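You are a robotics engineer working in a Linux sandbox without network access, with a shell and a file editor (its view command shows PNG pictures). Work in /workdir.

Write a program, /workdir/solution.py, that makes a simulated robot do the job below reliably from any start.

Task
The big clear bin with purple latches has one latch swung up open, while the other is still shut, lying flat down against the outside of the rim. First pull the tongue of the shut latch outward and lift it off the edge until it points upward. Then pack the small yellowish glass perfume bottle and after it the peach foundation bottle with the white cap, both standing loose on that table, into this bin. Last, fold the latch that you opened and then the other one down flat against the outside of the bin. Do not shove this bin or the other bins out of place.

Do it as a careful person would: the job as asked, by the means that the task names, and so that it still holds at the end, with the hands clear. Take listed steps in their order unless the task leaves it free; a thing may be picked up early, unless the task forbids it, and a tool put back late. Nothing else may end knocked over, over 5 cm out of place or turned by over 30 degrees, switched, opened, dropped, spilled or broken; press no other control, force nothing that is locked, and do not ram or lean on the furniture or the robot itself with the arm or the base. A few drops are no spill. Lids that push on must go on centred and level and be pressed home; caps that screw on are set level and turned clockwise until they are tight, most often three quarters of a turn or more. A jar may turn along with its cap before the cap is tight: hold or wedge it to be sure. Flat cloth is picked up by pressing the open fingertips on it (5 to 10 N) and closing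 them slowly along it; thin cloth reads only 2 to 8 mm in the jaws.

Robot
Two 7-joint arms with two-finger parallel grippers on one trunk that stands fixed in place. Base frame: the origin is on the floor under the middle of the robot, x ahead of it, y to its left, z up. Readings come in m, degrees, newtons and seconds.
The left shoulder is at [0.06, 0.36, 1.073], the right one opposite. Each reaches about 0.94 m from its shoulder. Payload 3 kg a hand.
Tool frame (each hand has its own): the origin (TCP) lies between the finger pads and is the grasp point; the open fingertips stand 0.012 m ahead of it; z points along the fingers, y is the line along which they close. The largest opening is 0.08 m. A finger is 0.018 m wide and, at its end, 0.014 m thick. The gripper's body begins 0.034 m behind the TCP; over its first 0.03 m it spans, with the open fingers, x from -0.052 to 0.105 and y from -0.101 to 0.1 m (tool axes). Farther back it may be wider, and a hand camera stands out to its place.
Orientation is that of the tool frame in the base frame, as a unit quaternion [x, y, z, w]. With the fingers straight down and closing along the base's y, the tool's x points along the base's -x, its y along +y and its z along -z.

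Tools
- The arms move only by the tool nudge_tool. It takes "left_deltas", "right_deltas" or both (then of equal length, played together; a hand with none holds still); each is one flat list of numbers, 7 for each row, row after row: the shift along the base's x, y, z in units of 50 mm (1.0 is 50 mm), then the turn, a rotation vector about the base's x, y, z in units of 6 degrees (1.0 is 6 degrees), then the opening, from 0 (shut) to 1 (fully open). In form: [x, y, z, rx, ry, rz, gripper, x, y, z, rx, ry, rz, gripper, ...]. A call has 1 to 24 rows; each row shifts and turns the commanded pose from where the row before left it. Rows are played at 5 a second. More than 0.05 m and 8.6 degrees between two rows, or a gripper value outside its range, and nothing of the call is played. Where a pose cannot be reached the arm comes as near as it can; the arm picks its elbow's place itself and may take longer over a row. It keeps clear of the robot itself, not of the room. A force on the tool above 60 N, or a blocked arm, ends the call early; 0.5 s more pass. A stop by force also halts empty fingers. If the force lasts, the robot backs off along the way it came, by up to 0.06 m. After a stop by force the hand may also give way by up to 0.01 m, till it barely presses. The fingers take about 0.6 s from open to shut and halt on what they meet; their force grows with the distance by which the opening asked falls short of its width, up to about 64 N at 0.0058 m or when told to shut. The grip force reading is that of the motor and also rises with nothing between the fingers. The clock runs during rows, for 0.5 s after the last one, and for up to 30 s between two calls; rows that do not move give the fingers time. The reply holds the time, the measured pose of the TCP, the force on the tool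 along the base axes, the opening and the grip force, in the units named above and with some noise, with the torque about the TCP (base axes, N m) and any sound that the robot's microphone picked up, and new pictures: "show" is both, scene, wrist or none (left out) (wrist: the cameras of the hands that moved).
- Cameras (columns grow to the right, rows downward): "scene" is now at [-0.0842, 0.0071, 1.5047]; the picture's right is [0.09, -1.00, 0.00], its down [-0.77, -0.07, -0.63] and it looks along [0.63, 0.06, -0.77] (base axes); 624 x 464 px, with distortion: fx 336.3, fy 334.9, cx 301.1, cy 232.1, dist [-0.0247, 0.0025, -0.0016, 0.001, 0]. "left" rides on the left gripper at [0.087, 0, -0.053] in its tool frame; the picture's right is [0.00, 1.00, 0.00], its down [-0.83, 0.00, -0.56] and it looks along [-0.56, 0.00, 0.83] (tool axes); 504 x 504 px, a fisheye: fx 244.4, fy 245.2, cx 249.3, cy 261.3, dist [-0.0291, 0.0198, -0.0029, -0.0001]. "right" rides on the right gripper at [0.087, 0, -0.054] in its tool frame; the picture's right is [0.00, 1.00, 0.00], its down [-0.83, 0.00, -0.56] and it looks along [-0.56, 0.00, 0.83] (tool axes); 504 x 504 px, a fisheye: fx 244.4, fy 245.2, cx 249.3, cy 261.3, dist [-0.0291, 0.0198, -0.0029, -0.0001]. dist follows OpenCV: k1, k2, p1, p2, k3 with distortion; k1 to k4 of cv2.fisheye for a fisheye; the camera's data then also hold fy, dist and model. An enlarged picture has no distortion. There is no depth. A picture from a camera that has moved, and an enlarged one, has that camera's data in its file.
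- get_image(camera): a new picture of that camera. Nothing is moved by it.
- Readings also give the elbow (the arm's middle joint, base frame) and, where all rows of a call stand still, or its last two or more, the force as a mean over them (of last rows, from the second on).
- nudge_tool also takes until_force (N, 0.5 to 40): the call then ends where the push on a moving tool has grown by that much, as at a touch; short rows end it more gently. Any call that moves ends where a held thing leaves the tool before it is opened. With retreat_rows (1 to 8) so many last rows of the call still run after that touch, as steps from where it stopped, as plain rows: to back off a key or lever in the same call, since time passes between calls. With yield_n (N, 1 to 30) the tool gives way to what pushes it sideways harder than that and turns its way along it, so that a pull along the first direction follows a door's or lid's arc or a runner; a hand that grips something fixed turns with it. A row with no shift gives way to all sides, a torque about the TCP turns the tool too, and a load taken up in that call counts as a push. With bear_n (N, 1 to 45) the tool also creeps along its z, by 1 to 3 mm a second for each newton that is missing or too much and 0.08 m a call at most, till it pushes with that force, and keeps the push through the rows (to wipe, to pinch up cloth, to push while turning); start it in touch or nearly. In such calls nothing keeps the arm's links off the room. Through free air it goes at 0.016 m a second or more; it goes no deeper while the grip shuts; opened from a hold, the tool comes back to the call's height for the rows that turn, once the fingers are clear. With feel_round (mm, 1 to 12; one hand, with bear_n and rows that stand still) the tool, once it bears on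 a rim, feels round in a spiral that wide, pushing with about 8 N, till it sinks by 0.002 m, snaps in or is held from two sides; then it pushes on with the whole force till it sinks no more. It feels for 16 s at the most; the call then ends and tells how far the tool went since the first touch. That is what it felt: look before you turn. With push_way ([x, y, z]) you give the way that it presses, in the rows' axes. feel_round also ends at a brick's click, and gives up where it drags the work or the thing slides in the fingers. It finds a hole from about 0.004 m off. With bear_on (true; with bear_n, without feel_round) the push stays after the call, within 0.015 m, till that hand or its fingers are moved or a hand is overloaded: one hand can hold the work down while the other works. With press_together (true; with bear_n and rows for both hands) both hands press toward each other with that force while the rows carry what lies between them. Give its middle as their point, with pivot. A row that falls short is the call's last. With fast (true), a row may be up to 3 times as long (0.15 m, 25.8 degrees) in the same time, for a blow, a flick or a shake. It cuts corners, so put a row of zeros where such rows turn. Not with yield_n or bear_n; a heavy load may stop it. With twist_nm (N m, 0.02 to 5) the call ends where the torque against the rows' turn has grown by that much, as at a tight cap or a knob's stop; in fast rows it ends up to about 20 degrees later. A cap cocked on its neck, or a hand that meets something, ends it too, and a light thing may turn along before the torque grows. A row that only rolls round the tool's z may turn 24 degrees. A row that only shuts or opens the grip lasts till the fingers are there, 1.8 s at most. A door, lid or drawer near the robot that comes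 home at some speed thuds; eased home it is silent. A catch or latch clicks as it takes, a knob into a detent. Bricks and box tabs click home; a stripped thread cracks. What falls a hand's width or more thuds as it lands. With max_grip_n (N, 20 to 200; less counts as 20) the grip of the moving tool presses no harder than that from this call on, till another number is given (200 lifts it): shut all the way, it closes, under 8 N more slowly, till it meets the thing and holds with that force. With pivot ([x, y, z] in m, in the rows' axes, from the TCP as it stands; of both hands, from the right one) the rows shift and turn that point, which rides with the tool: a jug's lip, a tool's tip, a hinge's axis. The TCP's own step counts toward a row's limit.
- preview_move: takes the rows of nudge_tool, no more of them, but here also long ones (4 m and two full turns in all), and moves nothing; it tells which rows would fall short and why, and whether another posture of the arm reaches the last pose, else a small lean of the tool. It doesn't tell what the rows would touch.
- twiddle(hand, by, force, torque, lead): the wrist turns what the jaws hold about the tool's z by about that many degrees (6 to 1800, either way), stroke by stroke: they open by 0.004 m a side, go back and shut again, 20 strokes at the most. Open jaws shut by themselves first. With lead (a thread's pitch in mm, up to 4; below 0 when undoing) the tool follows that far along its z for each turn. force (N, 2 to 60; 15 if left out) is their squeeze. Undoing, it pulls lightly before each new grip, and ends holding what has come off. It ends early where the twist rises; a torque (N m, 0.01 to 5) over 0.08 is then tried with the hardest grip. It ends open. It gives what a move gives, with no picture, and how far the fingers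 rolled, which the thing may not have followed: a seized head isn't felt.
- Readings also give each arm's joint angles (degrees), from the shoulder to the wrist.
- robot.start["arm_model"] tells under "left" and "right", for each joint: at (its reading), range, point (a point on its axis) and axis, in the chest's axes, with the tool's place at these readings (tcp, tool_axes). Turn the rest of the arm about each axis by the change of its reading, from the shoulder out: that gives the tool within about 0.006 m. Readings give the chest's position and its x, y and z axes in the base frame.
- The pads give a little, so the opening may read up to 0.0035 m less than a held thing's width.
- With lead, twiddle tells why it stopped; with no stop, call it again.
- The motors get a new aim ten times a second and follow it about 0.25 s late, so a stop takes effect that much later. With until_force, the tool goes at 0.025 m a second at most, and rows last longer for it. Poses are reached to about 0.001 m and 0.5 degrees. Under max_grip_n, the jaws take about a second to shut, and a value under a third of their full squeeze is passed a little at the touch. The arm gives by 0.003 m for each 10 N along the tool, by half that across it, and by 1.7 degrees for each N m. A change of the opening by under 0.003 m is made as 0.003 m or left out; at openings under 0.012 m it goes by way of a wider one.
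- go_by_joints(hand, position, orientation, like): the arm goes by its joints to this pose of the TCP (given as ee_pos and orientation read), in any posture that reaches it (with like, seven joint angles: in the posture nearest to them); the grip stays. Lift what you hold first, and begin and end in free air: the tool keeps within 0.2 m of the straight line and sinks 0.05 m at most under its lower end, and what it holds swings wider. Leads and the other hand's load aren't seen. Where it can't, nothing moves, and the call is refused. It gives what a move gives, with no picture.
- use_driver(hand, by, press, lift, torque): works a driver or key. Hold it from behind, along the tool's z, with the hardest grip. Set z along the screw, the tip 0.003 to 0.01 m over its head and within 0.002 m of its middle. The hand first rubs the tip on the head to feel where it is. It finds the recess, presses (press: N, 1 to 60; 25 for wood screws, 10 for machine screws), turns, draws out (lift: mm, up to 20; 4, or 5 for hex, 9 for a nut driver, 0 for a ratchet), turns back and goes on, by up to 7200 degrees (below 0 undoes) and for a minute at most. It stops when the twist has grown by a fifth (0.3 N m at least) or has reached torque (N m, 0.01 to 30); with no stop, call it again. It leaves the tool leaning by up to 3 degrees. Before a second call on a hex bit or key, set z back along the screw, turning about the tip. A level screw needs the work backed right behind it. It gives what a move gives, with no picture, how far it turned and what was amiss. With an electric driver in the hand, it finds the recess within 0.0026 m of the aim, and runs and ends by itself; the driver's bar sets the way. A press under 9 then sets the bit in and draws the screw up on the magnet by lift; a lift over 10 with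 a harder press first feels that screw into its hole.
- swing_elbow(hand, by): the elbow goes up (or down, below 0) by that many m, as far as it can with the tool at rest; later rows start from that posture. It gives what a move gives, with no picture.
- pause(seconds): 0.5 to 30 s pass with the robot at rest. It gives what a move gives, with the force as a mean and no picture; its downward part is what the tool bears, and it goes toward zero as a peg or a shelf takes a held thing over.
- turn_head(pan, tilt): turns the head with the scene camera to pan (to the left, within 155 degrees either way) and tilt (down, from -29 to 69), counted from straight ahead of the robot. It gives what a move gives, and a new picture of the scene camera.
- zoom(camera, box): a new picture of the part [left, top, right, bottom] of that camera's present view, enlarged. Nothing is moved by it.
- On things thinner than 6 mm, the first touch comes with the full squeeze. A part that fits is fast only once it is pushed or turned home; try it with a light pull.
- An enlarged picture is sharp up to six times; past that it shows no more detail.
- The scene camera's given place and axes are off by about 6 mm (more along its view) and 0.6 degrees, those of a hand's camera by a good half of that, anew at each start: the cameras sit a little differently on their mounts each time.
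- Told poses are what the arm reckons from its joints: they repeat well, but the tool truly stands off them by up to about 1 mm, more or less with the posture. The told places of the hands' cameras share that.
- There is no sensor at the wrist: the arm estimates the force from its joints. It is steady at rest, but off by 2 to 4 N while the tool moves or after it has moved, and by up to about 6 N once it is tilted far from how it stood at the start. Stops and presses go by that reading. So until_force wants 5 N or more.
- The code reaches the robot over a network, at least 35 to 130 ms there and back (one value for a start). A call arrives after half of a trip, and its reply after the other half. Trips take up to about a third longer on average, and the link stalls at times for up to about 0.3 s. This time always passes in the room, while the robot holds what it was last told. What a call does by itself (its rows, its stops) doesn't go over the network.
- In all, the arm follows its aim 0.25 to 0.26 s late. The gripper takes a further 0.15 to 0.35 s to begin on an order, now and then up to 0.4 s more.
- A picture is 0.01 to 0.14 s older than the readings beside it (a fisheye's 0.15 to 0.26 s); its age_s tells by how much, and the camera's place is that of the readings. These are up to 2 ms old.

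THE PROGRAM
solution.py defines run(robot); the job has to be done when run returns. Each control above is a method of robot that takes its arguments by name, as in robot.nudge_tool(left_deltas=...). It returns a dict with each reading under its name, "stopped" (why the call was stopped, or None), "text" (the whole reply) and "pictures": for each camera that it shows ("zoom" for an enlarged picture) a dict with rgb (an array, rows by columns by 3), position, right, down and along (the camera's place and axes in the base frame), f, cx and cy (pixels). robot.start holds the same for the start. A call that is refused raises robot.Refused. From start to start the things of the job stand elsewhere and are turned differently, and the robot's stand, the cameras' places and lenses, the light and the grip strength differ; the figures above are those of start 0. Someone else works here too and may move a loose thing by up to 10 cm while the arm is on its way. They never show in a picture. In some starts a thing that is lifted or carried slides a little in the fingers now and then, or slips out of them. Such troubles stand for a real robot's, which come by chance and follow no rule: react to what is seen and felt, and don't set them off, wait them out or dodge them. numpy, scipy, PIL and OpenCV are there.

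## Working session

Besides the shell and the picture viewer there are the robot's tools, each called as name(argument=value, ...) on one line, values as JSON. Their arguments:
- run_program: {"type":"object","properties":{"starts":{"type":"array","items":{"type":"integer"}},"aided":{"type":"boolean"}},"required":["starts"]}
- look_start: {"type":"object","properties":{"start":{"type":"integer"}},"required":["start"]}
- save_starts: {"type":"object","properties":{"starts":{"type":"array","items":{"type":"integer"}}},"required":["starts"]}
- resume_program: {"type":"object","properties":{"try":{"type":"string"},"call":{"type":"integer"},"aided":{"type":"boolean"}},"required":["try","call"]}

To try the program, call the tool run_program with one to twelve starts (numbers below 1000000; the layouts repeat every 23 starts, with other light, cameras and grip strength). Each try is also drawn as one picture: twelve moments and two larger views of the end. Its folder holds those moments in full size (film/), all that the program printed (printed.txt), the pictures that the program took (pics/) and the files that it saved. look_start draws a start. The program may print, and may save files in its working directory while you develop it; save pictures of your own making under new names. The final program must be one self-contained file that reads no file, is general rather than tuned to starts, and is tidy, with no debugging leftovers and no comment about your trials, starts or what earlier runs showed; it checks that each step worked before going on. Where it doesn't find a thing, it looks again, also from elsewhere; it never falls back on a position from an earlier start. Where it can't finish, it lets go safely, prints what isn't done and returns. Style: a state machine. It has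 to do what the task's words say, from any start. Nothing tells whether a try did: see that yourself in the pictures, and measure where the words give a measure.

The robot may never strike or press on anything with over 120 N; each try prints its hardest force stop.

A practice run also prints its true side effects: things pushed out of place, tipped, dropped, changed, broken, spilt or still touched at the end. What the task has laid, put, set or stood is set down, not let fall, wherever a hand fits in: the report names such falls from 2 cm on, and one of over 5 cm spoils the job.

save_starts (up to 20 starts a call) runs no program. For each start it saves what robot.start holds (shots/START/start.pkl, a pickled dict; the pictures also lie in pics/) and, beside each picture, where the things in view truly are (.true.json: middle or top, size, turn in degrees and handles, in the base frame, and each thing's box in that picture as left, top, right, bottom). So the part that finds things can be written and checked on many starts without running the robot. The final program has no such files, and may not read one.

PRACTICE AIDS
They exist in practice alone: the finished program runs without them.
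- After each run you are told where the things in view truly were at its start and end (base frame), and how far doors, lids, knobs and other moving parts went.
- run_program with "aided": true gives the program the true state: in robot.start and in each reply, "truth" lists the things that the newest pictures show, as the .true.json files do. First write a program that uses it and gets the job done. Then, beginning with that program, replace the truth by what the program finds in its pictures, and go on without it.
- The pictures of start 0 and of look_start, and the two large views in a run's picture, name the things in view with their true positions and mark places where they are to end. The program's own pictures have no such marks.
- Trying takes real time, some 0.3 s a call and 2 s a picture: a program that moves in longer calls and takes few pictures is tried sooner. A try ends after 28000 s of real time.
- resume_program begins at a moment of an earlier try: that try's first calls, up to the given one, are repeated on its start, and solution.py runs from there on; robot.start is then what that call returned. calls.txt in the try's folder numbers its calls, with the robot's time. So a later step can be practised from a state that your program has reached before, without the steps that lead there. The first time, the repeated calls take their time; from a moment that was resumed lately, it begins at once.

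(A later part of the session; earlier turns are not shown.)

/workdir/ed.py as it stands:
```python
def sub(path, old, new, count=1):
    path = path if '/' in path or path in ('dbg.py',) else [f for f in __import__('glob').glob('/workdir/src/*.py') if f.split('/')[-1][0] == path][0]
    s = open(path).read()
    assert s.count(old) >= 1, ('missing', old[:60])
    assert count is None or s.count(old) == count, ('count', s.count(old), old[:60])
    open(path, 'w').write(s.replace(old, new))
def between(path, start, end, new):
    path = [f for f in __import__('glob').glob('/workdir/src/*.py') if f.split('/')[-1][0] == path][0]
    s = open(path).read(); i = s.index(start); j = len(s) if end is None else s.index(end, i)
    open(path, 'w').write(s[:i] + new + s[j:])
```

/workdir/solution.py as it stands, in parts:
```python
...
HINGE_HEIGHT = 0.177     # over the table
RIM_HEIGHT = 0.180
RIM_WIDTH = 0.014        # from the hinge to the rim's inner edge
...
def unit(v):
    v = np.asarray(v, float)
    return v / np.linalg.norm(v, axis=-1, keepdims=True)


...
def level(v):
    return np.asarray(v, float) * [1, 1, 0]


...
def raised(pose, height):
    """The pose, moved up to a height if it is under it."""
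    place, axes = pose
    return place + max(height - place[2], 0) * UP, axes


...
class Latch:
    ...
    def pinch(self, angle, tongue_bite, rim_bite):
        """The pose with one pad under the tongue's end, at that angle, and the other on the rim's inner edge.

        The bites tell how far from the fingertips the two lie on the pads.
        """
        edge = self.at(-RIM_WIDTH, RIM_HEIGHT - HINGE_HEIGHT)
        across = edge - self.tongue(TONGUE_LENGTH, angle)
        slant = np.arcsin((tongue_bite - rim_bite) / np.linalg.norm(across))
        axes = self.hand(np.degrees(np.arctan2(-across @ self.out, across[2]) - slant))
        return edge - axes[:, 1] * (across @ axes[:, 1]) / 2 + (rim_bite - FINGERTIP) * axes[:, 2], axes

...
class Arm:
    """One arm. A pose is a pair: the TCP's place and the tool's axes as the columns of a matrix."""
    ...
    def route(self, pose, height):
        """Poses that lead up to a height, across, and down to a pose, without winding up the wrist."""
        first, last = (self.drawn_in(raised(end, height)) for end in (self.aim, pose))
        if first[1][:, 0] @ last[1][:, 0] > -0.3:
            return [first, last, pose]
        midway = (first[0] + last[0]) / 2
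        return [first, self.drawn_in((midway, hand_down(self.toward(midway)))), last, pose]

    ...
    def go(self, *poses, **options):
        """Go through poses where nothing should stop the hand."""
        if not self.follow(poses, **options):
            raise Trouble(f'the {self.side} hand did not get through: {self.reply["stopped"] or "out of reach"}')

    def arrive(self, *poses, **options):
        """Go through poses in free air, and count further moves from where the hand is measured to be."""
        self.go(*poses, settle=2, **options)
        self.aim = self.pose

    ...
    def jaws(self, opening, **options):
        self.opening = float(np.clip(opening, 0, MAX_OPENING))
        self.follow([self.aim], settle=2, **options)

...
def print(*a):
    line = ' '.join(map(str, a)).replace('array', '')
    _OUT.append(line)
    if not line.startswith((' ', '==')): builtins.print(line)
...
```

```bash
cd /workdir && python - <<'E'
from ed import *
sub('c','''        The bites tell how far from the fingertips the two lie on the pads.
        """
        edge = self.at(-RIM_WIDTH, RIM_HEIGHT - HINGE_HEIGHT)
''','''        The bites tell how far the fingertips reach past the two; below 0 the fingertip stands on the rim.
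        """
        edge = self.at(-RIM_WIDTH - min(rim_bite, 0), RIM_HEIGHT - HINGE_HEIGHT)
        rim_bite = max(rim_bite, 0)
''')
E
cat > e10.py <<'E'

np.set_printoptions(precision=1,suppress=True,linewidth=200)
def run(robot):
    A={s:Arm(robot,s) for s in ['left','right']}
    for m in A.values(): m.go(*m.route(m.rest,1.1))
    T={t['name']+str(t.get('now',0)>90):t for t in robot.start['truth']+robot.get_image(camera='scene')['truth'] if 'pivot' in t}
    Ls=sorted(T.values(),key=lambda t:t['now'])
    a,b=[np.array(t['pivot']) for t in Ls]
    L=Latch(a,unit(level(a-b)),0); arm=A['right']
    def truth():
        t=[t for t in robot.get_image(camera='right')['truth'] if 'pivot' in t and np.linalg.norm(np.array(t['pivot'])-L.hinge)<0.1][0]
        return t['now'],np.array(t['pivot'])
    first=True; out=[]
    for rb in [0.0105,0.008,0.0055,0.003,0.0005,-0.002,-0.0043,-0.0065]:
        at=replace(L,hinge=L.hinge-0.015*L.ahead)
        p=at.pinch(0,0.0075,rb); dip=np.degrees(np.arcsin(-p[1][2,2]))
        arm.opening=0.046
        o=(p[0]-0.02*p[1][:,2],p[1])
        if first: arm.go(*arm.route(raised(o,a[2]+0.06),a[2]+0.08)); arm.arrive(o,step=0.015); first=False
        arm.arrive(p,step=0.005); arm.go(p,settle=1)
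        arm.jaws(0,max_grip_n=200); w0=arm.width; g=arm.reply['right_grip_force']
        arm.go(*[at.pinch(f,0.0075,rb) for f in np.linspace(0,20,5)[1:]],step=0.003,swing=3,settle=1); w1=arm.width
        F=np.array(arm.reply['right_force'])
        arm.jaws(0.046); now,h=truth()
        out.append('d%.0f %.1f>%.1f %.0f'%(dip,w0*1000,w1*1000,now))
        L.hinge=h
        if now>8: break
    print('g %.0f'%g,' | '.join(out),(L.hinge-a)*1000)
E
cat src/[a-g]*.py e10.py > solution.py
```

```text
(no output)
```

run_program(starts=[2,3,4,5,6,7], aided=true)

```text
start 2: the program ran to its end; ended at 87 s after 53 calls; force stops 0; side effects: none; picture: runs/015_start2/film.png
truly, at the start (base frame, m): purple bin latch middle [0.502, -0.426, 0.917], turned to 0.0 degrees (shut 0.0, open 180.0); slim perfume bottle middle [0.391, -0.733, 0.794], turned -149.0 degrees; brow kit bin middle [0.645, -0.305, 0.839], turned -50.0 degrees; peach foundation bottle middle [0.252, -0.696, 0.808], turned -75.0 degrees; purple bin latch middle [0.789, -0.184, 0.934], turned to 180.0 degrees (shut 0.0, open 180.0)
truly, at the end (base frame, m): purple bin latch middle [0.488, -0.442, 0.917], turned to 0.0 degrees (shut 0.0, open 180.0); slim perfume bottle middle [0.391, -0.733, 0.794], turned -149.0 degrees; brow kit bin middle [0.631, -0.319, 0.839], turned -49.0 degrees; purple bin latch middle [0.773, -0.196, 0.934], turned to 180.0 degrees (shut 0.0, open 180.0); navy brow kit middle [0.579, -0.405, 0.831], turned 59.0 degrees; mascara bag middle [0.532, -0.334, 0.807], turned 38.0 degrees; mascara bag middle [0.6, -0.415, 0.807], turned 41.0 degrees; mascara bag middle [0.532, -0.332, 0.771], turned 40.0 degrees; mascara bag middle [0.602,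 -0.415, 0.771], turned 41.0 degrees; cream brow kit middle [0.69, -0.307, 0.795], turned 62.0 degrees; cream brow kit middle [0.652, -0.247, 0.795], turned 58.0 degrees; mascara bag middle [0.657, -0.224, 0.771], turned 42.0 degrees; blush lip balm middle [0.759, -0.548, 0.842], turned -51.0 degrees; mascara bag middle [0.728, -0.306, 0.771], turned 42.0 degrees; peach lip balm middle [0.74, -0.537, 0.762], turned -46.0 degrees; blush lip balm middle [0.756, -0.587, 0.842], turned 118.0 degrees
truly, parts that move: purple bin latch turns from 0 (shut) to 180 (open) degrees: 0 at the start, 0 to 0 on the way, -0 at the end; purple bin latch turns from 0 (shut) to 180 (open) degrees: 180 at the start, 180 to 180 on the way, 180 at the end; purple bin latch turns from 0 (shut) to 180 (open) degrees: -0 at the start, -0 to -0 on the way, -0 at the end; purple bin latch turns from 0 (shut) to 180 (open) degrees: 180 at the start, 180 to 180 on the way, 180 at the end; purple bin latch turns from 0 (shut) to 180 (open) degrees: -0 at the start, -0 to -0 on the way, -0 at the end; purple bin latch turns from 0 (shut) to 180 (open) degrees: 180 at the start, 180 to 180 on the way, 180 at the end; purple bin latch turns from 0 (shut) to 180 (open) degrees: 0 at the start, 0 to 0 on the way, -0 at the end; purple bin latch turns from 0 (shut) to 180 (open) degrees: -0 at the start, -0 to -0 on the way, -0 at the end
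g 25 d35 28.7>27.3 0 | d30 28.7>27.8 0 | d25 28.7>28.1 0 | d20 28.4>28.7 0 | d15 27.8>28.7 0 | d10 27.3>28.7 0 | d5 26.1>28.4 0 | d0 25.5>27.8 0 [-14. -16.   0.]

start 3: the program ran to its end; ended at 23 s after 11 calls; force stops 0; side effects: none; picture: runs/015_start3/film.png
truly, at the start (base frame, m): purple bin latch middle [0.719, 0.103, 0.901], turned to 0.0 degrees (shut 0.0, open 180.0); slim perfume bottle middle [0.655, -0.178, 0.778], turned -2.0 degrees; brow kit bin middle [0.719, 0.291, 0.823], turned 0.0 degrees; peach foundation bottle middle [0.648, -0.33, 0.792], turned -46.0 degrees; purple bin latch middle [0.72, 0.479, 0.918], turned to 180.0 degrees (shut 0.0, open 180.0)
truly, at the end (base frame, m): purple bin latch middle [0.719, 0.101, 0.901], turned to 11.4 degrees (shut 0.0, open 180.0); slim perfume bottle middle [0.655, -0.178, 0.778], turned -2.0 degrees; brow kit bin middle [0.72, 0.291, 0.823], turned 0.0 degrees; peach foundation bottle middle [0.648, -0.33, 0.792], turned -46.0 degrees; purple bin latch middle [0.72, 0.479, 0.918], turned to 180.0 degrees (shut 0.0, open 180.0); navy brow kit middle [0.751, 0.196, 0.815], turned 108.0 degrees; mascara bag middle [0.667, 0.207, 0.791], turned 87.0 degrees; mascara bag middle [0.773, 0.206, 0.791], turned 90.0 degrees; mascara bag middle [0.665, 0.209, 0.755], turned 89.0 degrees; mascara bag middle [0.774, 0.207, 0.755], turned 91.0 degrees; blush lip balm middle [0.902, 0.153, 0.826], turned -5.0 degrees; blush lip balm middle [0.928, 0.124, 0.826], turned 164.0 degrees; peach lip balm middle [0.881, 0.147, 0.746], turned 0.0 degrees; lip balm bag middle [0.936, 0.126, 0.796], turned 2.0 degrees; peach lip balm middle [0.962, 0.144, 0.826], turned 8.0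 degrees; lip balm bag middle [0.935, 0.126, 0.757], turned 0.0 degrees
truly, parts that move: purple bin latch turns from 0 (shut) to 180 (open) degrees: 0 at the start, 0 to 11.4 on the way, 11.4 at the end; purple bin latch turns from 0 (shut) to 180 (open) degrees: 180 at the start, 180 to 180 on the way, 180 at the end
g 36 d35 28.1>29.7 11 [0. 0. 0.]

start 4: the program ran to its end; ended at 81 s after 53 calls; force stops 0; side effects: none; picture: runs/015_start4/film.png
truly, at the start (base frame, m): purple bin latch middle [0.706, 0.111, 0.9], turned to 0.0 degrees (shut 0.0, open 180.0); slim perfume bottle middle [0.725, -0.099, 0.777], turned -75.0 degrees; brow kit bin middle [0.685, 0.298, 0.822], turned 6.0 degrees; peach foundation bottle middle [0.775, -0.224, 0.791], turned 75.0 degrees; purple bin latch middle [0.665, 0.485, 0.917], turned to 180.0 degrees (shut 0.0, open 180.0); cream brow kit middle [0.638, 0.358, 0.778], turned 114.0 degrees; wand concealer bag middle [0.451, 0.764, 0.889], turned -18.0 degrees; mascara bag middle [0.622, 0.374, 0.754], turned 97.0 degrees
truly, at the end (base frame, m): purple bin latch middle [0.707, 0.087, 0.9], turned to 0.0 degrees (shut 0.0, open 180.0); slim perfume bottle middle [0.725, -0.099, 0.777], turned -75.0 degrees; brow kit bin middle [0.687, 0.274, 0.822], turned 6.0 degrees; peach foundation bottle middle [0.775, -0.224, 0.791], turned 75.0 degrees; purple bin latch middle [0.666, 0.461, 0.917], turned to 180.0 degrees (shut 0.0, open 180.0); navy brow kit middle [0.728, 0.184, 0.814], turned 114.0 degrees; mascara bag middle [0.643, 0.185, 0.79], turned 93.0 degrees; mascara bag middle [0.749, 0.196, 0.79], turned 97.0 degrees; mascara bag middle [0.642, 0.187, 0.754], turned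 96.0 degrees; mascara bag middle [0.75, 0.198, 0.754], turned 97.0 degrees; blush lip balm middle [0.883, 0.181, 0.825], turned 1.0 degrees; blush lip balm middle [0.912, 0.155, 0.825], turned 170.0 degrees; peach lip balm middle [0.862, 0.173, 0.745], turned 6.0 degrees; lip balm bag middle [0.92, 0.158, 0.795], turned 8.0 degrees; blush lip balm middle [0.934, 0.097, 0.761], turned -64.0 degrees; lip balm bag middle [0.919, 0.158, 0.756], turned 6.0 degrees
truly, parts that move: purple bin latch turns from 0 (shut) to 180 (open) degrees: 0 at the start, 0 to 0 on the way, -0 at the end; purple bin latch turns from 0 (shut) to 180 (open) degrees: 180 at the start, 180 to 180 on the way, 180 at the end; purple bin latch turns from 0 (shut) to 180 (open) degrees: -0 at the start, -0 to -0 on the way, -0 at the end; purple bin latch turns from 0 (shut) to 180 (open) degrees: 180 at the start, 180 to 180 on the way, 180 at the end; purple bin latch turns from 0 (shut) to 180 (open) degrees: -0 at the start, -0 to -0 on the way, -0 at the end; purple bin latch turns from 0 (shut) to 180 (open) degrees: 180 at the start, 180 to 180 on the way, 180 at the end; purple bin latch turns from 0 (shut) to 180 (open) degrees: -0 at the start, -0 to -0 on the way, -0 at the end; purple bin latch turns from 0 (shut) to 180 (open) degrees: 180 at the start, 180 to 180 on the way, 180 at the end
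g 23 d35 28.5>27.2 0 | d30 28.8>28.0 0 | d25 28.5>28.3 0 | d20 28.3>28.5 0 | d15 27.8>28.8 0 | d10 27.0>28.8 0 | d5 26.2>27.8 0 | d0 25.5>27.2 0 [  1. -24.   0.]

start 5: the program ran to its end; ended at 24 s after 11 calls; force stops 0; side effects: none; picture: runs/015_start5/film.png
truly, at the start (base frame, m): purple bin latch middle [0.726, 0.125, 0.91], turned to 0.0 degrees (shut 0.0, open 180.0); slim perfume bottle middle [0.792, -0.26, 0.786], turned -115.0 degrees; brow kit bin middle [0.71, 0.313, 0.831], turned 5.0 degrees; peach foundation bottle middle [0.833, -0.167, 0.8], turned 17.0 degrees; purple bin latch middle [0.694, 0.5, 0.927], turned to 180.0 degrees (shut 0.0, open 180.0); cream brow kit middle [0.664, 0.374, 0.787], turned 112.0 degrees; mascara bag middle [0.664, 0.225, 0.799], turned 92.0 degrees; mascara bag middle [0.649, 0.391, 0.763], turned 96.0 degrees; cream brow kit middle [0.736, 0.369, 0.787], turned 116.0 degrees; navy brow kit middle [0.749, 0.221, 0.823], turned 113.0 degrees
truly, at the end (base frame, m): purple bin latch middle [0.726, 0.127, 0.91], turned to 11.7 degrees (shut 0.0, open 180.0); slim perfume bottle middle [0.792, -0.26, 0.786], turned -115.0 degrees; brow kit bin middle [0.71, 0.316, 0.831], turned 5.0 degrees; peach foundation bottle middle [0.833, -0.167, 0.8], turned 17.0 degrees; purple bin latch middle [0.694, 0.504, 0.927], turned to 180.0 degrees (shut 0.0, open 180.0); navy brow kit middle [0.749, 0.225, 0.823], turned 113.0 degrees; mascara bag middle [0.664, 0.229, 0.799], turned 92.0 degrees; mascara bag middle [0.77, 0.236, 0.799], turned 95.0 degrees; mascara bag middle [0.663, 0.23, 0.763], turned 94.0 degrees; mascara bag middle [0.771, 0.238, 0.763], turned 95.0 degrees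; blush lip balm middle [0.904, 0.191, 0.834], turned 0.0 degrees; blush lip balm middle [0.932, 0.164, 0.834], turned 169.0 degrees; peach lip balm middle [0.883, 0.183, 0.755], turned 5.0 degrees; lip balm bag middle [0.94, 0.167, 0.805], turned 7.0 degrees; peach lip balm middle [0.965, 0.187, 0.834], turned 13.0 degrees; lip balm bag middle [0.939, 0.167, 0.765], turned 5.0 degrees
truly, parts that move: purple bin latch turns from 0 (shut) to 180 (open) degrees: 0 at the start, 0 to 12.1 on the way, 12.1 at the end; purple bin latch turns from 0 (shut) to 180 (open) degrees: 180 at the start, 180 to 180 on the way, 180 at the end; purple bin latch turns from 0 (shut) to 180 (open) degrees: 11.7 at the start, 11.7 to 11.7 on the way, 11.7 at the end; purple bin latch turns from 0 (shut) to 180 (open) degrees: 180 at the start, 180 to 180 on the way, 180 at the end
g 29 d35 28.4>29.9 12 [-1.  4.  0.]

start 6: the program ran to its end; ended at 72 s after 41 calls; force stops 0; side effects: none; picture: runs/015_start6/film.png
truly, at the start (base frame, m): purple bin latch middle [0.702, 0.042, 0.902], turned to 0.0 degrees (shut 0.0, open 180.0); slim perfume bottle middle [0.564, -0.287, 0.778], turned -63.0 degrees; brow kit bin middle [0.711, 0.23, 0.823], turned -3.0 degrees; peach foundation bottle middle [0.545, -0.097, 0.792], turned -14.0 degrees; purple bin latch middle [0.72, 0.418, 0.919], turned to 180.0 degrees (shut 0.0, open 180.0); cream brow kit middle [0.674, 0.296, 0.779], turned 105.0 degrees; wand concealer bag middle [0.552, 0.727, 0.89], turned -27.0 degrees; mascara bag middle [0.66, 0.315, 0.755], turned 88.0 degrees
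truly, at the end (base frame, m): purple bin latch middle [0.703, 0.026, 0.902], turned to 17.5 degrees (shut 0.0, open 180.0); slim perfume bottle middle [0.564, -0.287, 0.778], turned -63.0 degrees; brow kit bin middle [0.711, 0.216, 0.823], turned -2.0 degrees; peach foundation bottle middle [0.545, -0.097, 0.792], turned -14.0 degrees; purple bin latch middle [0.718, 0.404, 0.919], turned to 180.0 degrees (shut 0.0, open 180.0); navy brow kit middle [0.739, 0.124, 0.815], turned 106.0 degrees; mascara bag middle [0.654, 0.13, 0.791], turned 85.0 degrees; mascara bag middle [0.76, 0.125, 0.791], turned 88.0 degrees; mascara bag middle [0.653, 0.131, 0.755], turned 87.0 degrees; mascara bag middle [0.761, 0.126, 0.755], turned 88.0 degrees; blush lip balm middle [0.888, 0.084, 0.826], turned -8.0 degrees; blush lip balm middle [0.912, 0.054, 0.826], turned 161.0 degrees; peach lip balm middle [0.866, 0.079, 0.747], turned -3.0 degrees; lip balm bag middle [0.921, 0.055, 0.797], turned -1.0 degrees; peach lip balm middle [0.948, 0.072, 0.826], turned 5.0 degrees; lip balm bag middle [0.92, 0.055, 0.757], turned -3.0 degrees
truly, parts that move: purple bin latch turns from 0 (shut) to 180 (open) degrees: 0 at the start, 0 to 0 on the way, -0 at the end; purple bin latch turns from 0 (shut) to 180 (open) degrees: 180 at the start, 180 to 180 on the way, 180 at the end; purple bin latch turns from 0 (shut) to 180 (open) degrees: -0 at the start, -0 to -0 on the way, -0 at the end; purple bin latch turns from 0 (shut) to 180 (open) degrees: 180 at the start, 179.9 to 180 on the way, 179.9 at the end; purple bin latch turns from 0 (shut) to 180 (open) degrees: 0 at the start, 0 to 0 on the way, 0 at the end; purple bin latch turns from 0 (shut) to 180 (open) degrees: 180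 at the start, 180 to 180 on the way, 180 at the end; purple bin latch turns from 0 (shut) to 180 (open) degrees: -0 at the start, -0 to -0 on the way, -0 at the end; purple bin latch turns from 0 (shut) to 180 (open) degrees: 180 at the start, 180 to 180 on the way, 180 at the end
g 34 d35 28.6>27.3 0 | d30 28.6>28.1 0 | d25 28.6>28.4 0 | d20 28.4>28.6 0 | d15 27.8>28.9 0 | d10 27.0>28.6 18 [  1. -14.   0.]

start 7: the program ran to its end; ended at 53 s after 30 calls; force stops 0; side effects: none; picture: runs/015_start7/film.png
truly, at the start (base frame, m): purple bin latch middle [0.689, 0.168, 0.905], turned to 0.0 degrees (shut 0.0, open 180.0); slim perfume bottle middle [0.75, -0.004, 0.781], turned -151.0 degrees; brow kit bin middle [0.671, 0.355, 0.826], turned 5.0 degrees; peach foundation bottle middle [0.652, -0.246, 0.795], turned 114.0 degrees; purple bin latch middle [0.654, 0.543, 0.922], turned to 180.0 degrees (shut 0.0, open 180.0)
truly, at the end (base frame, m): purple bin latch middle [0.69, 0.157, 0.905], turned to 14.3 degrees (shut 0.0, open 180.0); slim perfume bottle middle [0.75, -0.004, 0.781], turned -151.0 degrees; brow kit bin middle [0.672, 0.346, 0.826], turned 5.0 degrees; peach foundation bottle middle [0.652, -0.246, 0.795], turned 114.0 degrees; purple bin latch middle [0.654, 0.533, 0.921], turned to 180.0 degrees (shut 0.0, open 180.0); navy brow kit middle [0.711, 0.262, 0.818], turned 113.0 degrees; mascara bag middle [0.626, 0.265, 0.794], turned 92.0 degrees; mascara bag middle [0.732, 0.273, 0.794], turned 96.0 degrees; mascara bag middle [0.625, 0.263, 0.758], turned 95.0 degrees; mascara bag middle [0.733, 0.272, 0.758], turned 96.0 degrees; blush lip balm middle [0.866, 0.235, 0.829], turned 0.0 degrees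; blush lip balm middle [0.895, 0.208, 0.829], turned 169.0 degrees; peach lip balm middle [0.846, 0.227, 0.75], turned 5.0 degrees; lip balm bag middle [0.903, 0.211, 0.8], turned 7.0 degrees; peach lip balm middle [0.927, 0.232, 0.829], turned 13.0 degrees; lip balm bag middle [0.902, 0.211, 0.76], turned 5.0 degrees
truly, parts that move: purple bin latch turns from 0 (shut) to 180 (open) degrees: 0 at the start, 0 to 0 on the way, 0 at the end; purple bin latch turns from 0 (shut) to 180 (open) degrees: 180 at the start, 180 to 180 on the way, 180 at the end; purple bin latch turns from 0 (shut) to 180 (open) degrees: -0 at the start, -0 to -0 on the way, -0 at the end; purple bin latch turns from 0 (shut) to 180 (open) degrees: -0 at the start, -0 to -0 on the way, -0 at the end; purple bin latch turns from 0 (shut) to 180 (open) degrees: 179.8 at the start, 179.8 to 179.8 on the way, 179.8 at the end; purple bin latch turns from 0 (shut) to 180 (open) degrees: 0 at the start, 0 to 0 on the way, -0 at the end; purple bin latch turns from 0 (shut) to 180 (open) degrees: 0.3 at the start, 0.3 to 0.3 on the way, 0.3 at the end; purple bin latch turns from 0 (shut) to 180 (open) degrees: 179.9 at the start, 179.9 to 179.9 on the way, 179.9 at the end
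g 58 d35 28.1>26.9 0 | d30 28.3>27.7 0 | d25 28.3>28.2 0 | d20 27.9>29.5 14 [ 1. -9.  0.]
```

```bash
cd /workdir && ls *.py; for f in e2.py e3.py e4.py; do echo "--- $f"; head -50 $f | cut -c1-220; done 2>/dev/null | head -130; for r in runs/00[2-5]*; do echo $r; head -20 $r/printed.txt | cut -c1-200; done | head -90
```

```text
col.py
d_load.py
d_log.py
dbg.py
dev.py
e1.py
e10.py
e2.py
e3.py
e4.py
e5.py
e6.py
e7.py
e8.py
e9.py
ed.py
g.py
lib.py
mont.py
ortho.py
pur.py
solution.py
t_bot.py
t_col.py
t_fit.py
t_fit2.py
t_kit.py
t_ov.py
t_pair.py
t_reach.py
t_ref.py
t_show.py
tr.py
tr2.py
--- e2.py
def run(robot):
    a,b,u,v=binframe(robot)
    Rr=Arm(robot,'right'); Ll=Arm(robot,'left')
    rel=lambda p:np.round(1000*np.array([(p-a)@u,(p-a)@v,(p-a)[2]]),1)
    al=np.radians(10); z=np.cos(al)*v-np.sin(al)*UP
    R=frame(z,u)
    rows=Rr.rows([(a-0.1*v+0.1*UP,R),(a-0.05*v-0.03*UP,R)],step=1,turn=170)
    print(robot.preview_move(right_deltas=[x for r in rows for x in r])['text'])
    Rr.go(a-0.1*v+0.1*UP,R,grip=0); Rr.say(); print(Rr.last['text'])
    p,Q=cam_pose(a-0.27*u-0.005*v,a-0.005*v,up=-UP)
    print(p,Q)
    rows=Ll.rows([(p+0.15*UP,Q),(p,Q)],step=1,turn=170)
    print(robot.preview_move(left_deltas=[x for r in rows for x in r])['text'])
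    Ll.path([(p+0.15*UP,Q),(p,Q)]); Ll.say(); print(Ll.last['text'])
    cam=Ll.pic()
    zoom_at(robot,'left',cam,a-0.01*UP,42)
    for h in [-0.012,-0.036,-0.045]:
        Rr.go(a-0.025*v+h*UP,R,hold=2); Rr.say('before')
        Rr.go(Rr.p+0.04*v,R,step=0.002,until_force=5); Rr.say('touch'); print(h,rel(Rr.p),rel(Rr.p+0.012*z))
        d=zoom_at(robot,'left',cam,a-0.01*UP,42); print(latches(d))
        Rr.go(Rr.p-0.02*v,R)
--- e3.py
def run(robot):
    a,b,u,v=binframe(robot)
    Rr=Arm(robot,'right'); Ll=Arm(robot,'left')
    rel=lambda p:np.round(1000*np.array([(p-a)@u,(p-a)@v,(p-a)[2]]),1)
    al=np.radians(10); z=np.cos(al)*v-np.sin(al)*UP
    R=frame(z,u); X=R[:,0]
    Rr.go(a-0.1*v+0.1*UP,R,grip=0)
    p,Q=cam_pose(a-0.27*u-0.005*v,a-0.005*v,up=-UP)
    Ll.path([(p+0.15*UP,Q),(p,Q)])
    cam=Ll.pic()
    def tcp(cv,ch): return a+cv*0.001*v+ch*0.001*UP-0.008*z-0.005*X   # corner centre -> tcp
    Rr.go(tcp(-20,-30),R,hold=2)
    Rr.go(tcp(3,-30),R,step=0.005,hold=3); Rr.say()
    for cv,ch in [(3,-27.5),(3,-26.5),(3,-25.5),(2,-24.5),(0,-24),(-2,-23.5),(-4,-22.5),(-7,-21),(-10,-19),(-14,-15),(-17,-9),(-18,-3),(-17,3),(-15,9),(-11,14),(-7,16),(-5,16)]:
        Rr.go(tcp(cv,ch),R,step=0.002,hold=3)
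        d=zoom_at(robot,'left',cam,a-0.005*UP-0.01*v,42); print((cv,ch),rel(Rr.p+0.008*z+0.005*X),Rr.f,Rr.last['right_ft_torque'],latches(d),[l for l in Rr.last['text'].split('\n') if 'sound' in l or 'hear' in l])
--- e4.py
def run(robot):
    a,b,u,v=binframe(robot)
    Rr=Arm(robot,'right'); Ll=Arm(robot,'left')
    rel=lambda p:np.round(1000*np.array([(p-a)@u,(p-a)@v,(p-a)[2]]),1)
    al=np.radians(10); z=np.cos(al)*v-np.sin(al)*UP
    R=frame(z,u); X=R[:,0]
    Rr.go(a-0.1*v+0.1*UP,R,grip=0)
    def tcp(cv,ch): return a+cv*0.001*v+ch*0.001*UP-0.008*z-0.005*X   # corner centre -> tcp
    Rr.go(tcp(-20,-30),R,hold=2)
    Rr.go(tcp(3,-30),R,step=0.005,hold=3); Rr.say()
    be=np.radians(35); zl=-np.cos(be)*UP-np.sin(be)*v
    Q=frame(zl,u)
    print(Q)
    tip=a+0.012*v+0.003*UP
    Ll.go(tip-0.012*zl+0.1*UP+0.05*v,Q,grip=0); Ll.say(); print(Ll.last['text'])
    Ll.go(tip-0.012*zl+0.012*UP,Q,step=0.02,hold=2); Ll.say(); print(Ll.last['text'])
    Ll.go(Ll.p-0.02*UP,Q,step=0.002,until_force=6); Ll.say(); print(rel(Ll.p+0.012*zl))
    Ll.path([],hold=10,bear_n=20,bear_on=True,push_way=[0,0,-1],show='both'); Ll.say(); print(Ll.last['text'])
    Rr.read(Ll.last); Rr.say()
    for cv,ch in [(3,-27.5),(3,-26),(2,-25),(1,-24.5),(0,-24),(-1,-24),(-2,-23.5),(-4,-22.5),(-7,-21),(-10,-19),(-14,-15),(-17,-9),(-18,-3)]:
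        Rr.go(tcp(cv,ch),R,step=0.002,hold=3)
        d=robot.get_image(camera='right'); print((cv,ch),rel(Rr.p+0.008*z+0.005*X),Rr.f,Rr.last['left_force'],latches(d),Rr.last['stopped'],[l for l in Rr.last['text'].split('\n') if 'sound' in l or 'hear' in l])
    Ll.read(Rr.last); Ll.go(Ll.p+0.1*UP+0.1*v,Q)
    for cv,ch in [(-17,3),(-15,9),(-11,14),(-7,16),(-5,16)]:
        Rr.go(tcp(cv,ch),R,step=0.002,hold=3)
        d=robot.get_image(camera='right'); print((cv,ch),rel(Rr.p+0.008*z+0.005*X),Rr.f,Rr.last['left_force'],latches(d),Rr.last['stopped'],[l for l in Rr.last['text'].split('\n') if 'sound' in l or 'hear' in l])
runs/003_start0
[{'name': 'purple bin latch', 'centre': [0.701, -0.128, 0.904], 'handles': [[0.701, -0.128, 0.893]], 'moves': 'turns', 'axis': [-1.0, 0.03, 0.0], 'pivot': [0.701, -0.128, 0.913], 'now': 0.0, 'shut_ope
 right [ 0.6491 -0.1868  1.0335] f [ 0.4  1.4 -1.1] w 0.08 g 0.0 stop None t 1.8 sound None
t: 1.8
left_ee_pos: [0.5353, 0.216, 1.1344]
left_orientation: [0.0, 1.0, 0.001, 0.0]
left_force: [-1.0, 0.7, -0.8]
left_ft_torque: [-0.12, -0.23, 0.01]
left_width: 0.08
left_grip_force: 0.0
left_joint angles: [10.2, -11.1, 6.2, 121.6, 1.2, 69.5, 15.9]
left_elbow: [0.0781, 0.3477, 1.3991]
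right_ee_pos: [0.6491, -0.1868, 1.0335]
right_orientation: [0.014, 1.0, -0.002, -0.003]
right_force: [0.4, 1.4, -1.1]
right_ft_torque: [-0.13, -0.05, -0.06]
right_width: 0.08
right_grip_force: 0.0
right_joint angles: [8.4, 13.6, 8.6, 106.5, -2.4, 60.4, 19.5]
right_elbow: [0.2099, -0.325, 1.361]
right joints allow a turn about the tool's z of: [100.0, -230.0]
runs/004_start3
every row is in reach
 right [0.7191 0.0023 1.0115] f [-1.5  1.3  0. ] w 0.0 g 28.0 stop None t 3.7 sound None
t: 3.7
left_ee_pos: [0.4552, 0.3228, 1.2288]
left_orientation: [-0.001, 1.0, 0.0, 0.002]
left_force: [-0.2, -0.5, -0.4]
left_ft_torque: [0.0, 0.04, 0.08]
left_width: 0.0799
left_grip_force: 0.1
left_joint angles: [2.2, -29.1, 2.4, 124.5, 1.2, 84.5, 4.2]
left_elbow: [-0.022, 0.3599, 1.3891]
right_ee_pos: [0.7191, 0.0023, 1.0115]
right_orientation: [0.544, 0.54, 0.455, -0.453]
right_force: [-1.5, 1.3, 0.0]
right_ft_torque: [-0.08, -0.03, -0.16]
right_width: 0.0
right_grip_force: 28.0
right_joint angles: [5.9, 38.4, 13.3, 90.5, 85.8, 65.6, 53.1]
right_elbow: [0.316, -0.3148, 1.271]
right joints allow a turn about the tool's z of: [60.0, -260.0]
runs/005_start3
 right [0.7189 0.0976 0.8764] f [-0.2  2.2  0.8] w 0.0 g 27.7 stop None t 10.7 sound None
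(3, -27.5) [ -0.1   2.9 -27.7] [-1.7  2.3 -0.3] [-0.15, 0.0, -0.11] [(0.0, [0.719, 0.103, 0.91]), (180.0, [0.72, 0.479, 0.91])] []
(3, -26.5) [ -0.1   2.9 -27.6] [-1.8  1.9 -3.4] [-0.1, 0.02, -0.2] [(0.0, [0.719, 0.103, 0.91]), (180.0, [0.72, 0.479, 0.91])] []
(3, -25.5) [ -0.2   3.5 -25.4] [-1.6  3.2 -5.9] [-0.03, 0.02, -0.12] [(0.1, [0.719, 0.104, 0.912]), (180.0, [0.72, 0.48, 0.91])] []
(2, -24.5) [  0.4   1.8 -24.2] [-2.7  3.  -4.7] [-0.16, -0.01, -0.23] [(0.1, [0.719, 0.102, 0.913]), (180.0, [0.72, 0.478, 0.909])] []
(0, -24) [ -0.1   0.  -24.3] [-1.1  4.5 -5.4] [-0.14, 0.01, -0.05] [(0.1, [0.719, 0.101, 0.913]), (180.0, [0.72, 0.477, 0.909])] []
(-2, -23.5) [  0.3  -1.6 -23.2] [-1.3  3.8 -4.9] [-0.17, -0.03, -0.12] [(0.1, [0.719, 0.099, 0.914]), (180.0, [0.72, 0.475, 0.909])] []
(-4, -22.5) [ -0.4  -4.4 -22.4] [ 0.3  6.5 -4.8] [-0.16, 0.08, 0.0] [(0.1, [0.718, 0.097, 0.915]), (180.0, [0.72, 0.473, 0.909])] []
(-7, -21) [  0.5  -7.1 -21.3] [-0.5  3.9 -3.9] [-0.17, 0.05, -0.16] [(0.0, [0.719, 0.094, 0.916]), (180.0, [0.72, 0.47, 0.909])] []
(-10, -19) [ -0.3  -9.9 -18.6] [-1.4  4.5 -4.3] [-0.21, -0.02, -0.2] [(0.1, [0.718, 0.091, 0.918]), (180.0, [0.72, 0.467, 0.909])] []
(-14, -15) [ -0.1 -13.9 -15.2] [-1.6  4.6 -5.2] [-0.11, 0.01, -0.14] [(0.1, [0.719, 0.088, 0.922]), (180.0, [0.72, 0.464, 0.909])] []
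(-17, -9) [  0.2 -17.   -9.3] [-0.8  3.5 -5.3] [-0.14, 0.0, -0.01] [(0.1, [0.719, 0.085, 0.928]), (180.0, [0.72, 0.461, 0.908])] []
(-18, -3) [  0.1 -18.2  -3.5] [ 0.   4.9 -5.6] [-0.11, 0.07, 0.03] [(0.1, [0.719, 0.084, 0.934]), (180.0, [0.72, 0.459, 0.908])] []
(-17, 3) [  0.3 -17.8   3.3] [-1.8  3.3 -4.6] [-0.12, -0.02, -0.14] [(0.1, [0.719, 0.085, 0.94]), (180.0, [0.72, 0.46, 0.907])] []
(-15, 9) [ -0.8 -15.2   8.6] [-1.5  1.  -4.9] [-0.11, -0.01, -0.08] [(0.0, [0.718, 0.088, 0.946]), (180.0, [0.72, 0.462, 0.906])] []
(-11, 14) [ -0.1 -11.5  14.4] [-2.6  0.6 -3.2] [-0.21, -0.13, -0.16] [(-0.0, [0.719, 0.092, 0.951]), (180.0, [0.72, 0.465, 0.906])] []
(-7, 16) [ 0.5 -7.  15.7] [-2.6 -0.1 -2.1] [-0.35, -0.14, -0.16] [(-0.0, [0.719, 0.097, 0.952]), (180.0, [0.72, 0.47, 0.906])] []
(-5, 16) [ 0.1 -5.1 16.1] [-0.4  0.1 -2.9] [-0.25, -0.12, 0.09] [(-0.0, [0.719, 0.099, 0.953]), (180.0, [0.72, 0.472, 0.906])] []
```

View /workdir/runs/015_start4/film.png

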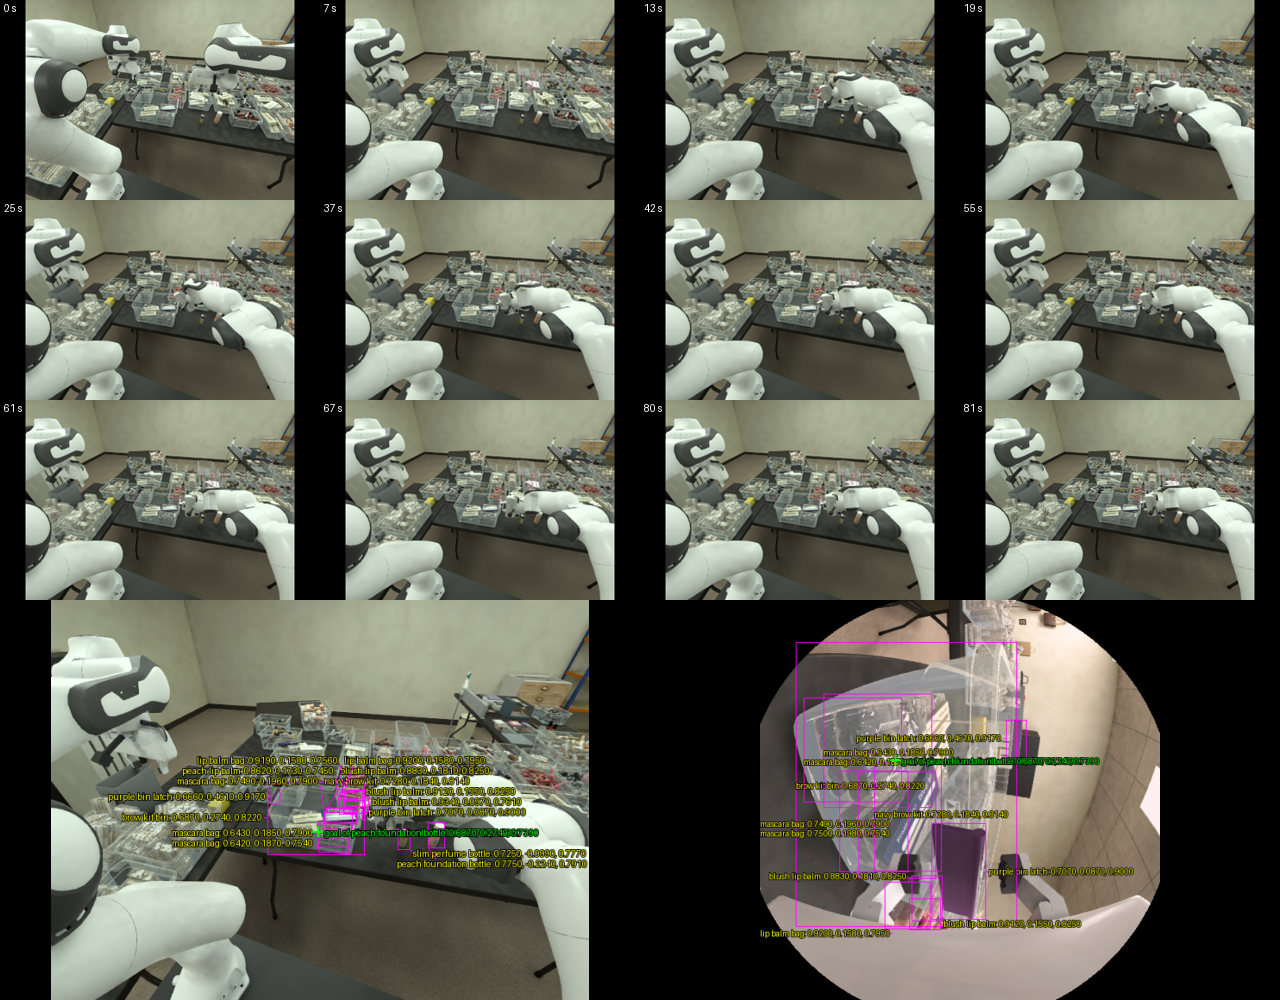

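```bash
cd /workdir && for r in runs/00[6-8]*; do echo $r; grep -v "^left_\|^right_\|^t:\|joints allow" $r/printed.txt | head -32 | cut -c1-230; done; cat e5.py | head -30 | cut -c1-200; head -12 runs/015_start4/calls.txt | cut -c1-250
```

```text
runs/006_start3
 right [0.7191 0.0975 0.8768] f [-1.6  2.4  1.7] w 0.0 g 27.3 stop None t 7.8 sound None
[[ 2.17858816e-03  9.99996463e-01 -1.52546385e-03]
 [ 8.19149147e-01 -2.65956506e-03 -5.73574408e-01]
 [-5.73576436e-01  3.47741703e-20 -8.19152044e-01]]
 left [0.7195 0.172  1.0218] f [ 0.7 -0.4 -2.6] w 0.0 g 25.5 stop None t 11.0 sound None
chest position: [-0.0, 0.0001, 1.073]
chest axes: [[1.0, -0.0001, 0.0001], [0.0001, 1.0, 0.0], [-0.0001, 0.0, 1.0]]
head pan, tilt: [12.2, 51.0]
 left [0.7186 0.1214 0.9345] f [ 0.9  0.6 -1.2] w 0.0 g 25.3 stop None t 13.2 sound None
chest position: [-0.0, 0.0001, 1.073]
chest axes: [[1.0, 0.0, 0.0], [0.0, 1.0, 0.0], [0.0, 0.0, 1.0]]
head pan, tilt: [12.2, 51.0]
 left [0.7186 0.1219 0.924 ] f [ 1.5  1.7 -0.5] w 0.0 g 25.2 stop stopped in row 9 (left hand): the force on the tool changed by as much as was asked; the commanded pose now lies on the row's line, as far along as the tool got t 1
[-0.5 12.   4.2]
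 left [0.7186 0.1216 0.924 ] f [-6.4  2.5 20.6] w 0.0 g 24.6 stop None t 18.3 sound None
chest position: [-0.0007, -0.0001, 1.0729]
chest axes: [[1.0, 0.0, 0.0007], [0.0, 1.0, 0.0], [-0.0007, 0.0, 1.0]]
head pan, tilt: [12.2, 51.0]
 right [0.7183 0.0977 0.8774] f [-0.6  2.4  0.6] w 0.0 g 27.8 stop None t 18.3 sound None
(3, -27.5) [ -0.2   2.6 -27.8] [-1.7  3.1 -1.1] [-6.3, 2.4, 20.4] [(0.0, [0.719, 0.103, 0.91]), (180.0, [0.72, 0.479, 0.91])] None []
(3, -26) [  0.1   2.6 -27.7] [-1.1  2.2 -6. ] [-5.7, 2.2, 20.5] [(-0.0, [0.719, 0.103, 0.91]), (180.0, [0.72, 0.479, 0.91])] None []
(2, -25) [  0.7   2.6 -27.6] [  0.6   2.1 -12.6] [-4.7, 1.8, 20.3] [(0.2, [0.719, 0.103, 0.91]), (180.0, [0.72, 0.479, 0.91])] None []
(1, -24.5) [  0.2   0.6 -27.3] [  4.3   4.5 -22. ] [-3.7, -0.2, 19.1] [(0.4, [0.719, 0.101, 0.91]), (180.0, [0.72, 0.477, 0.91])] None []
(0, -24) [  0.1  -0.2 -26.8] [  5.6   5.  -24.4] [-4.1, -1.0, 19.8] [(0.3, [0.719, 0.1, 0.91]), (180.0, [0.72, 0.476, 0.91])] None []
(-1, -24) [ -0.4  -0.8 -24.6] [  7.4   6.5 -26.4] [-5.6, -1.5, 21.2] [(0.4, [0.719, 0.1, 0.912]), (180.0, [0.72, 0.476, 0.909])] None []
(-2, -23.5) [  0.   -1.  -23.4] [  6.7   6.9 -27.6] [-6.1, -1.6, 20.6] [(0.4, [0.719, 0.1, 0.914]), (180.0, [0.72, 0.476, 0.909])] None []
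(-4, -22.5) [  0.   -5.1 -21.4] [ 0.  -0.7 -2.8] [0.6, 1.0, -2.3] [(-0.0, [0.719, 0.098, 0.915]), (180.0, [0.721, 0.474, 0.909])] stopped in row 4 (right hand): the force on the tool passed its limit at 60 N (the readings are from
(-7, -21) [ -0.4  -6.5 -24. ] [ 0.1  4.9 -3.4] [0.8, 0.6, -2.4] [(0.1, [0.719, 0.096, 0.913]), (180.0, [0.721, 0.472, 0.909])] None []
(-10, -19) [ -0.1 -10.  -18.8] [-2.   4.5 -4.3] [1.0, 0.5, -2.4] [(0.1, [0.719, 0.093, 0.918]), (180.0, [0.721, 0.469, 0.909])] None []
(-14, -15) [ -0.1 -13.8 -14.9] [-1.9  4.  -4.2] [0.9, 0.6, -2.5] [(0.1, [0.72, 0.09, 0.922]), (180.0, [0.721, 0.465, 0.909])] None []
(-17, -9) [ -0.2 -17.5  -8.4] [-2.2  4.5 -4.2] [1.0, 0.5, -2.2] [(0.1, [0.719, 0.087, 0.929]), (180.0, [0.721, 0.462, 0.908])] None []
(-18, -3) [ -0.  -17.6  -3.7] [-1.   4.7 -5. ] [1.1, 0.5, -2.3] [(0.1, [0.72, 0.087, 0.933]), (180.0, [0.721, 0.462, 0.908])] None []
runs/007_start3
[15.06142468  3.        ] 28.925533932104695 [-0.  -1.2 -6.5]
 right [0.7192 0.102  0.9039] f [-1.4  1.8  0.8] w 0.0439 g 0.2 stop None t 6.2 sound None
 right [0.7193 0.1018 0.9031] f [-2.6  1.6  1.6] w 0.0284 g 35.7 stop None t 8.0 sound None
[(-0.0, [0.719, 0.104, 0.91]), (180.0, [0.72, 0.48, 0.91])]
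5 29.9 0.0287 [0.5 0.2 0.2] [-1.9  2.5  0.5] [0.4, 0.02, -0.08] [(3.2, [0.719, 0.104, 0.911]), (180.0, [0.72, 0.48, 0.91])] None []
10 30.8 0.0297 [ 0.2 -0.2  0.3] [ 0.7  2.9 -1.8] [-0.15, 0.13, 0.03] [(8.9, [0.719, 0.103, 0.911]), (180.0, [0.72, 0.479, 0.91])] None []
15 31.7 0.0304 [0.7 0.  0.2] [-1.  -1.6 -2.2] [0.3, -0.03, 0.02] [(12.7, [0.719, 0.104, 0.911]), (180.0, [0.72, 0.48, 0.91])] None []
20 32.5 0.031 [0.2 0.6 0.1] [ 0.3  0.9 -2.2] [0.09, 0.09, 0.16] [(17.7, [0.719, 0.104, 0.911]), (180.0, [0.72, 0.48, 0.91])] None []
30 34.0 0.032 [0.7 0.1 0.1] [-0.9  0.4 -3.2] [0.14, 0.09, -0.03] [(27.1, [0.719, 0.104, 0.911]), (180.0, [0.72, 0.48, 0.91])] None []
40 35.2 0.033 [ 0.4  0.4 -0.1] [ 0.1  1.3 -3. ] [0.03, 0.26, 0.12] [(36.6, [0.719, 0.104, 0.911]), (180.0, [0.72, 0.48, 0.91])] None []
50 36.1 0.034 [ 0.6 -0.1 -0.3] [ 0.2 -0.1 -4.5] [0.21, 0.12, 0.0] [(45.9, [0.718, 0.103, 0.911]), (180.0, [0.72, 0.479, 0.91])] None []
[(48.2, [0.719, 0.103, 0.91]), (180.0, [0.72, 0.479, 0.91])]
[(48.2, [0.719, 0.103, 0.91]), (180.0, [0.72, 0.479, 0.91])]
 left [0.7197 0.4589 0.9331] f [0.2 0.8 0.5] w 0.0 g 27.9 stop None t 27.3 sound None
-16 [ 0.9 -0.2  0. ] [(48.2, [0.719, 0.103, 0.91]), (180.0, [0.72, 0.479, 0.91])] []
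-14 [ 0.5 -1.6 -0.7] [(48.2, [0.719, 0.103, 0.91]), (176.7, [0.72, 0.479, 0.91])] []
-12 [ 0.6 -1.9 -0.8] [(48.2, [0.719, 0.103, 0.91]), (167.0, [0.72, 0.479, 0.91])] []
-9 [ 0.6 -1.6 -1. ] [(48.2, [0.719, 0.103, 0.91]), (149.8, [0.72, 0.479, 0.91])] []
-6 [ 0.1 -1.4 -0.6] [(48.2, [0.719, 0.103, 0.91]), (140.9, [0.72, 0.479, 0.91])] []
-3 [ 0.2 -1.5 -0.5] [(48.2, [0.719, 0.103, 0.91]), (130.6, [0.72, 0.479, 0.91])] []
0 [ 0.1 -2.2  0.3] [(48.2, [0.719, 0.103, 0.91]), (124.6, [0.72, 0.479, 0.91])] []
4 [-0.5 -1.8  0.1] [(48.2, [0.719, 0.103, 0.91]), (117.5, [0.72, 0.479, 0.91])] []
runs/008_start3
 left [0.4998 0.1068 1.1928] f [ 1.  -1.2 -2.9] w 0.0799 g 0.2 stop None t 3.3 sound None
 right [ 0.5002 -0.1998  1.1841] f [1.4 0.1 1.6] w 0.0799 g 0.0 stop None t 4.7 sound None
 right [ 0.5    -0.1999  1.116 ] f [-0.1  0.6  0.6] w 0.0799 g 0.0 stop None t 6.1 sound None
 right [ 0.5   -0.2    1.116] f [1.6 0.4 0.5] w 0.0799 g 0.1 stop None t 9.7 sound None
 right [ 0.5562 -0.1783  0.8516] f [ 0.  -0.9  1.1] w 0.0799 g 0.1 stop None t 19.9 sound None
 right [ 0.5487 -0.3301  0.8656] f [-0.3 -0.5  0.6] w 0.0799 g 0.0 stop None t 21.9 sound None
 right [ 0.543  -0.2504  0.8855] f [-1.  -1.4  0.5] w 0.0799 g 0.0 stop None t 23.7 sound None
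[{'name': 'purple bin latch', 'centre': [0.719, 0.103, 0.901], 'handles': [[0.719, 0.103, 0.89]], 'moves': 'turns', 'axis': [-1.0, 0.0, 0.0], 'pivot': [0.719, 0.103, 0.91], 'now': 0.0, 'shut_open': [0.0, 180.0]}, {'name': 'slim pe
def run(robot):
    a,b,u,v=binframe(robot)
    Rr=Arm(robot,'right'); Ll=Arm(robot,'left')
    rel=lambda p:np.round(1000*np.array([(p-a)@u,(p-a)@v,(p-a)[2]]),1)
    P=lambda q:a+0.001*(q[0]*v+q[1]*UP)
    def ori(al):
        al=np.radians(al); return frame(np.cos(al)*v-np.sin(al)*UP,np.sin(al)*v+np.cos(al)*UP)
    p,Q=cam_pose(a-0.33*u-0.005*v,a-0.005*v,up=-UP)
    al0=20; dep=5.5
    r=np.radians(al0); tipplane=22.3*np.sin(r)+dep
    U=np.array([(tipplane+3*np.sin(r))/np.cos(r),3.0])
    def pinch(phi):
        f=np.radians(phi); T=22.3*np.array([-np.sin(f),-np.cos(f)]); d=U-T; L=np.linalg.norm(d)
        al=np.arctan2(d[0],d[1])-np.arcsin(dep/L); z=np.array([np.cos(al),-np.sin(al)]); y=np.array([np.sin(al),np.cos(al)])
        w=np.sqrt(L*L-dep*dep)
        return P(U-y*w/2-12*z),ori(np.degrees(al)),w
    p0,R0,w=pinch(0); print(U,w,rel(p0))
    Rr.go(p0-0.06*R0[:,2]+0.08*UP,R0,grip=0.55)
    Rr.go(p0-0.04*R0[:,2],R0,hold=2); Rr.pic()
    Rr.go(p0,R0,step=0.01,hold=2); Rr.say(); cam=Rr.pic(); zoom_at(robot,'right',cam,a-0.01*UP-0.01*u,70)
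    Rr.jaws(0,max_grip_n=40); Rr.say(); d=zoom_at(robot,'right',cam,a-0.01*UP-0.01*u,70); print(latches(d))
    for phi in [5,10,15,20,30,40,50]:
        p,R,w=pinch(phi)
        Rr.go(p,R,step=0.002,turn=2,hold=2); cam=Rr.pic(); d=zoom_at(robot,'right',cam,a-0.01*UP-0.01*u,70)
        print(phi,round(w,1),Rr.width,rel(Rr.p)-rel(p),Rr.f,Rr.last['right_ft_torque'],latches(d),Rr.last['stopped'],extra(Rr.last))
    Rr.jaws(0.05); d=zoom_at(robot,'right',cam,a-0.01*UP-0.01*u,70); print(latches(d))
    Rr.go(Rr.cp-0.06*Rr.cR[:,2]);d=robot.get_image(camera='right'); print(latches(d))
    # other latch: push outward
    D=frame(-UP,v)
    Ll.go(b+0.1*UP-0.03*v,D,grip=0); Ll.go(b+0.024*UP-0.02*v,D,hold=2); Ll.say()
1 2.7 s nudge_tool
2 6.9 s nudge_tool
3 6.9 s get_image
4 12.7 s nudge_tool
5 14.5 s nudge_tool
6 16.4 s nudge_tool
7 17.4 s nudge_tool
8 19.1 s nudge_tool
9 22.3 s nudge_tool
10 24.6 s nudge_tool
11 24.6 s get_image
12 26.2 s nudge_tool
```

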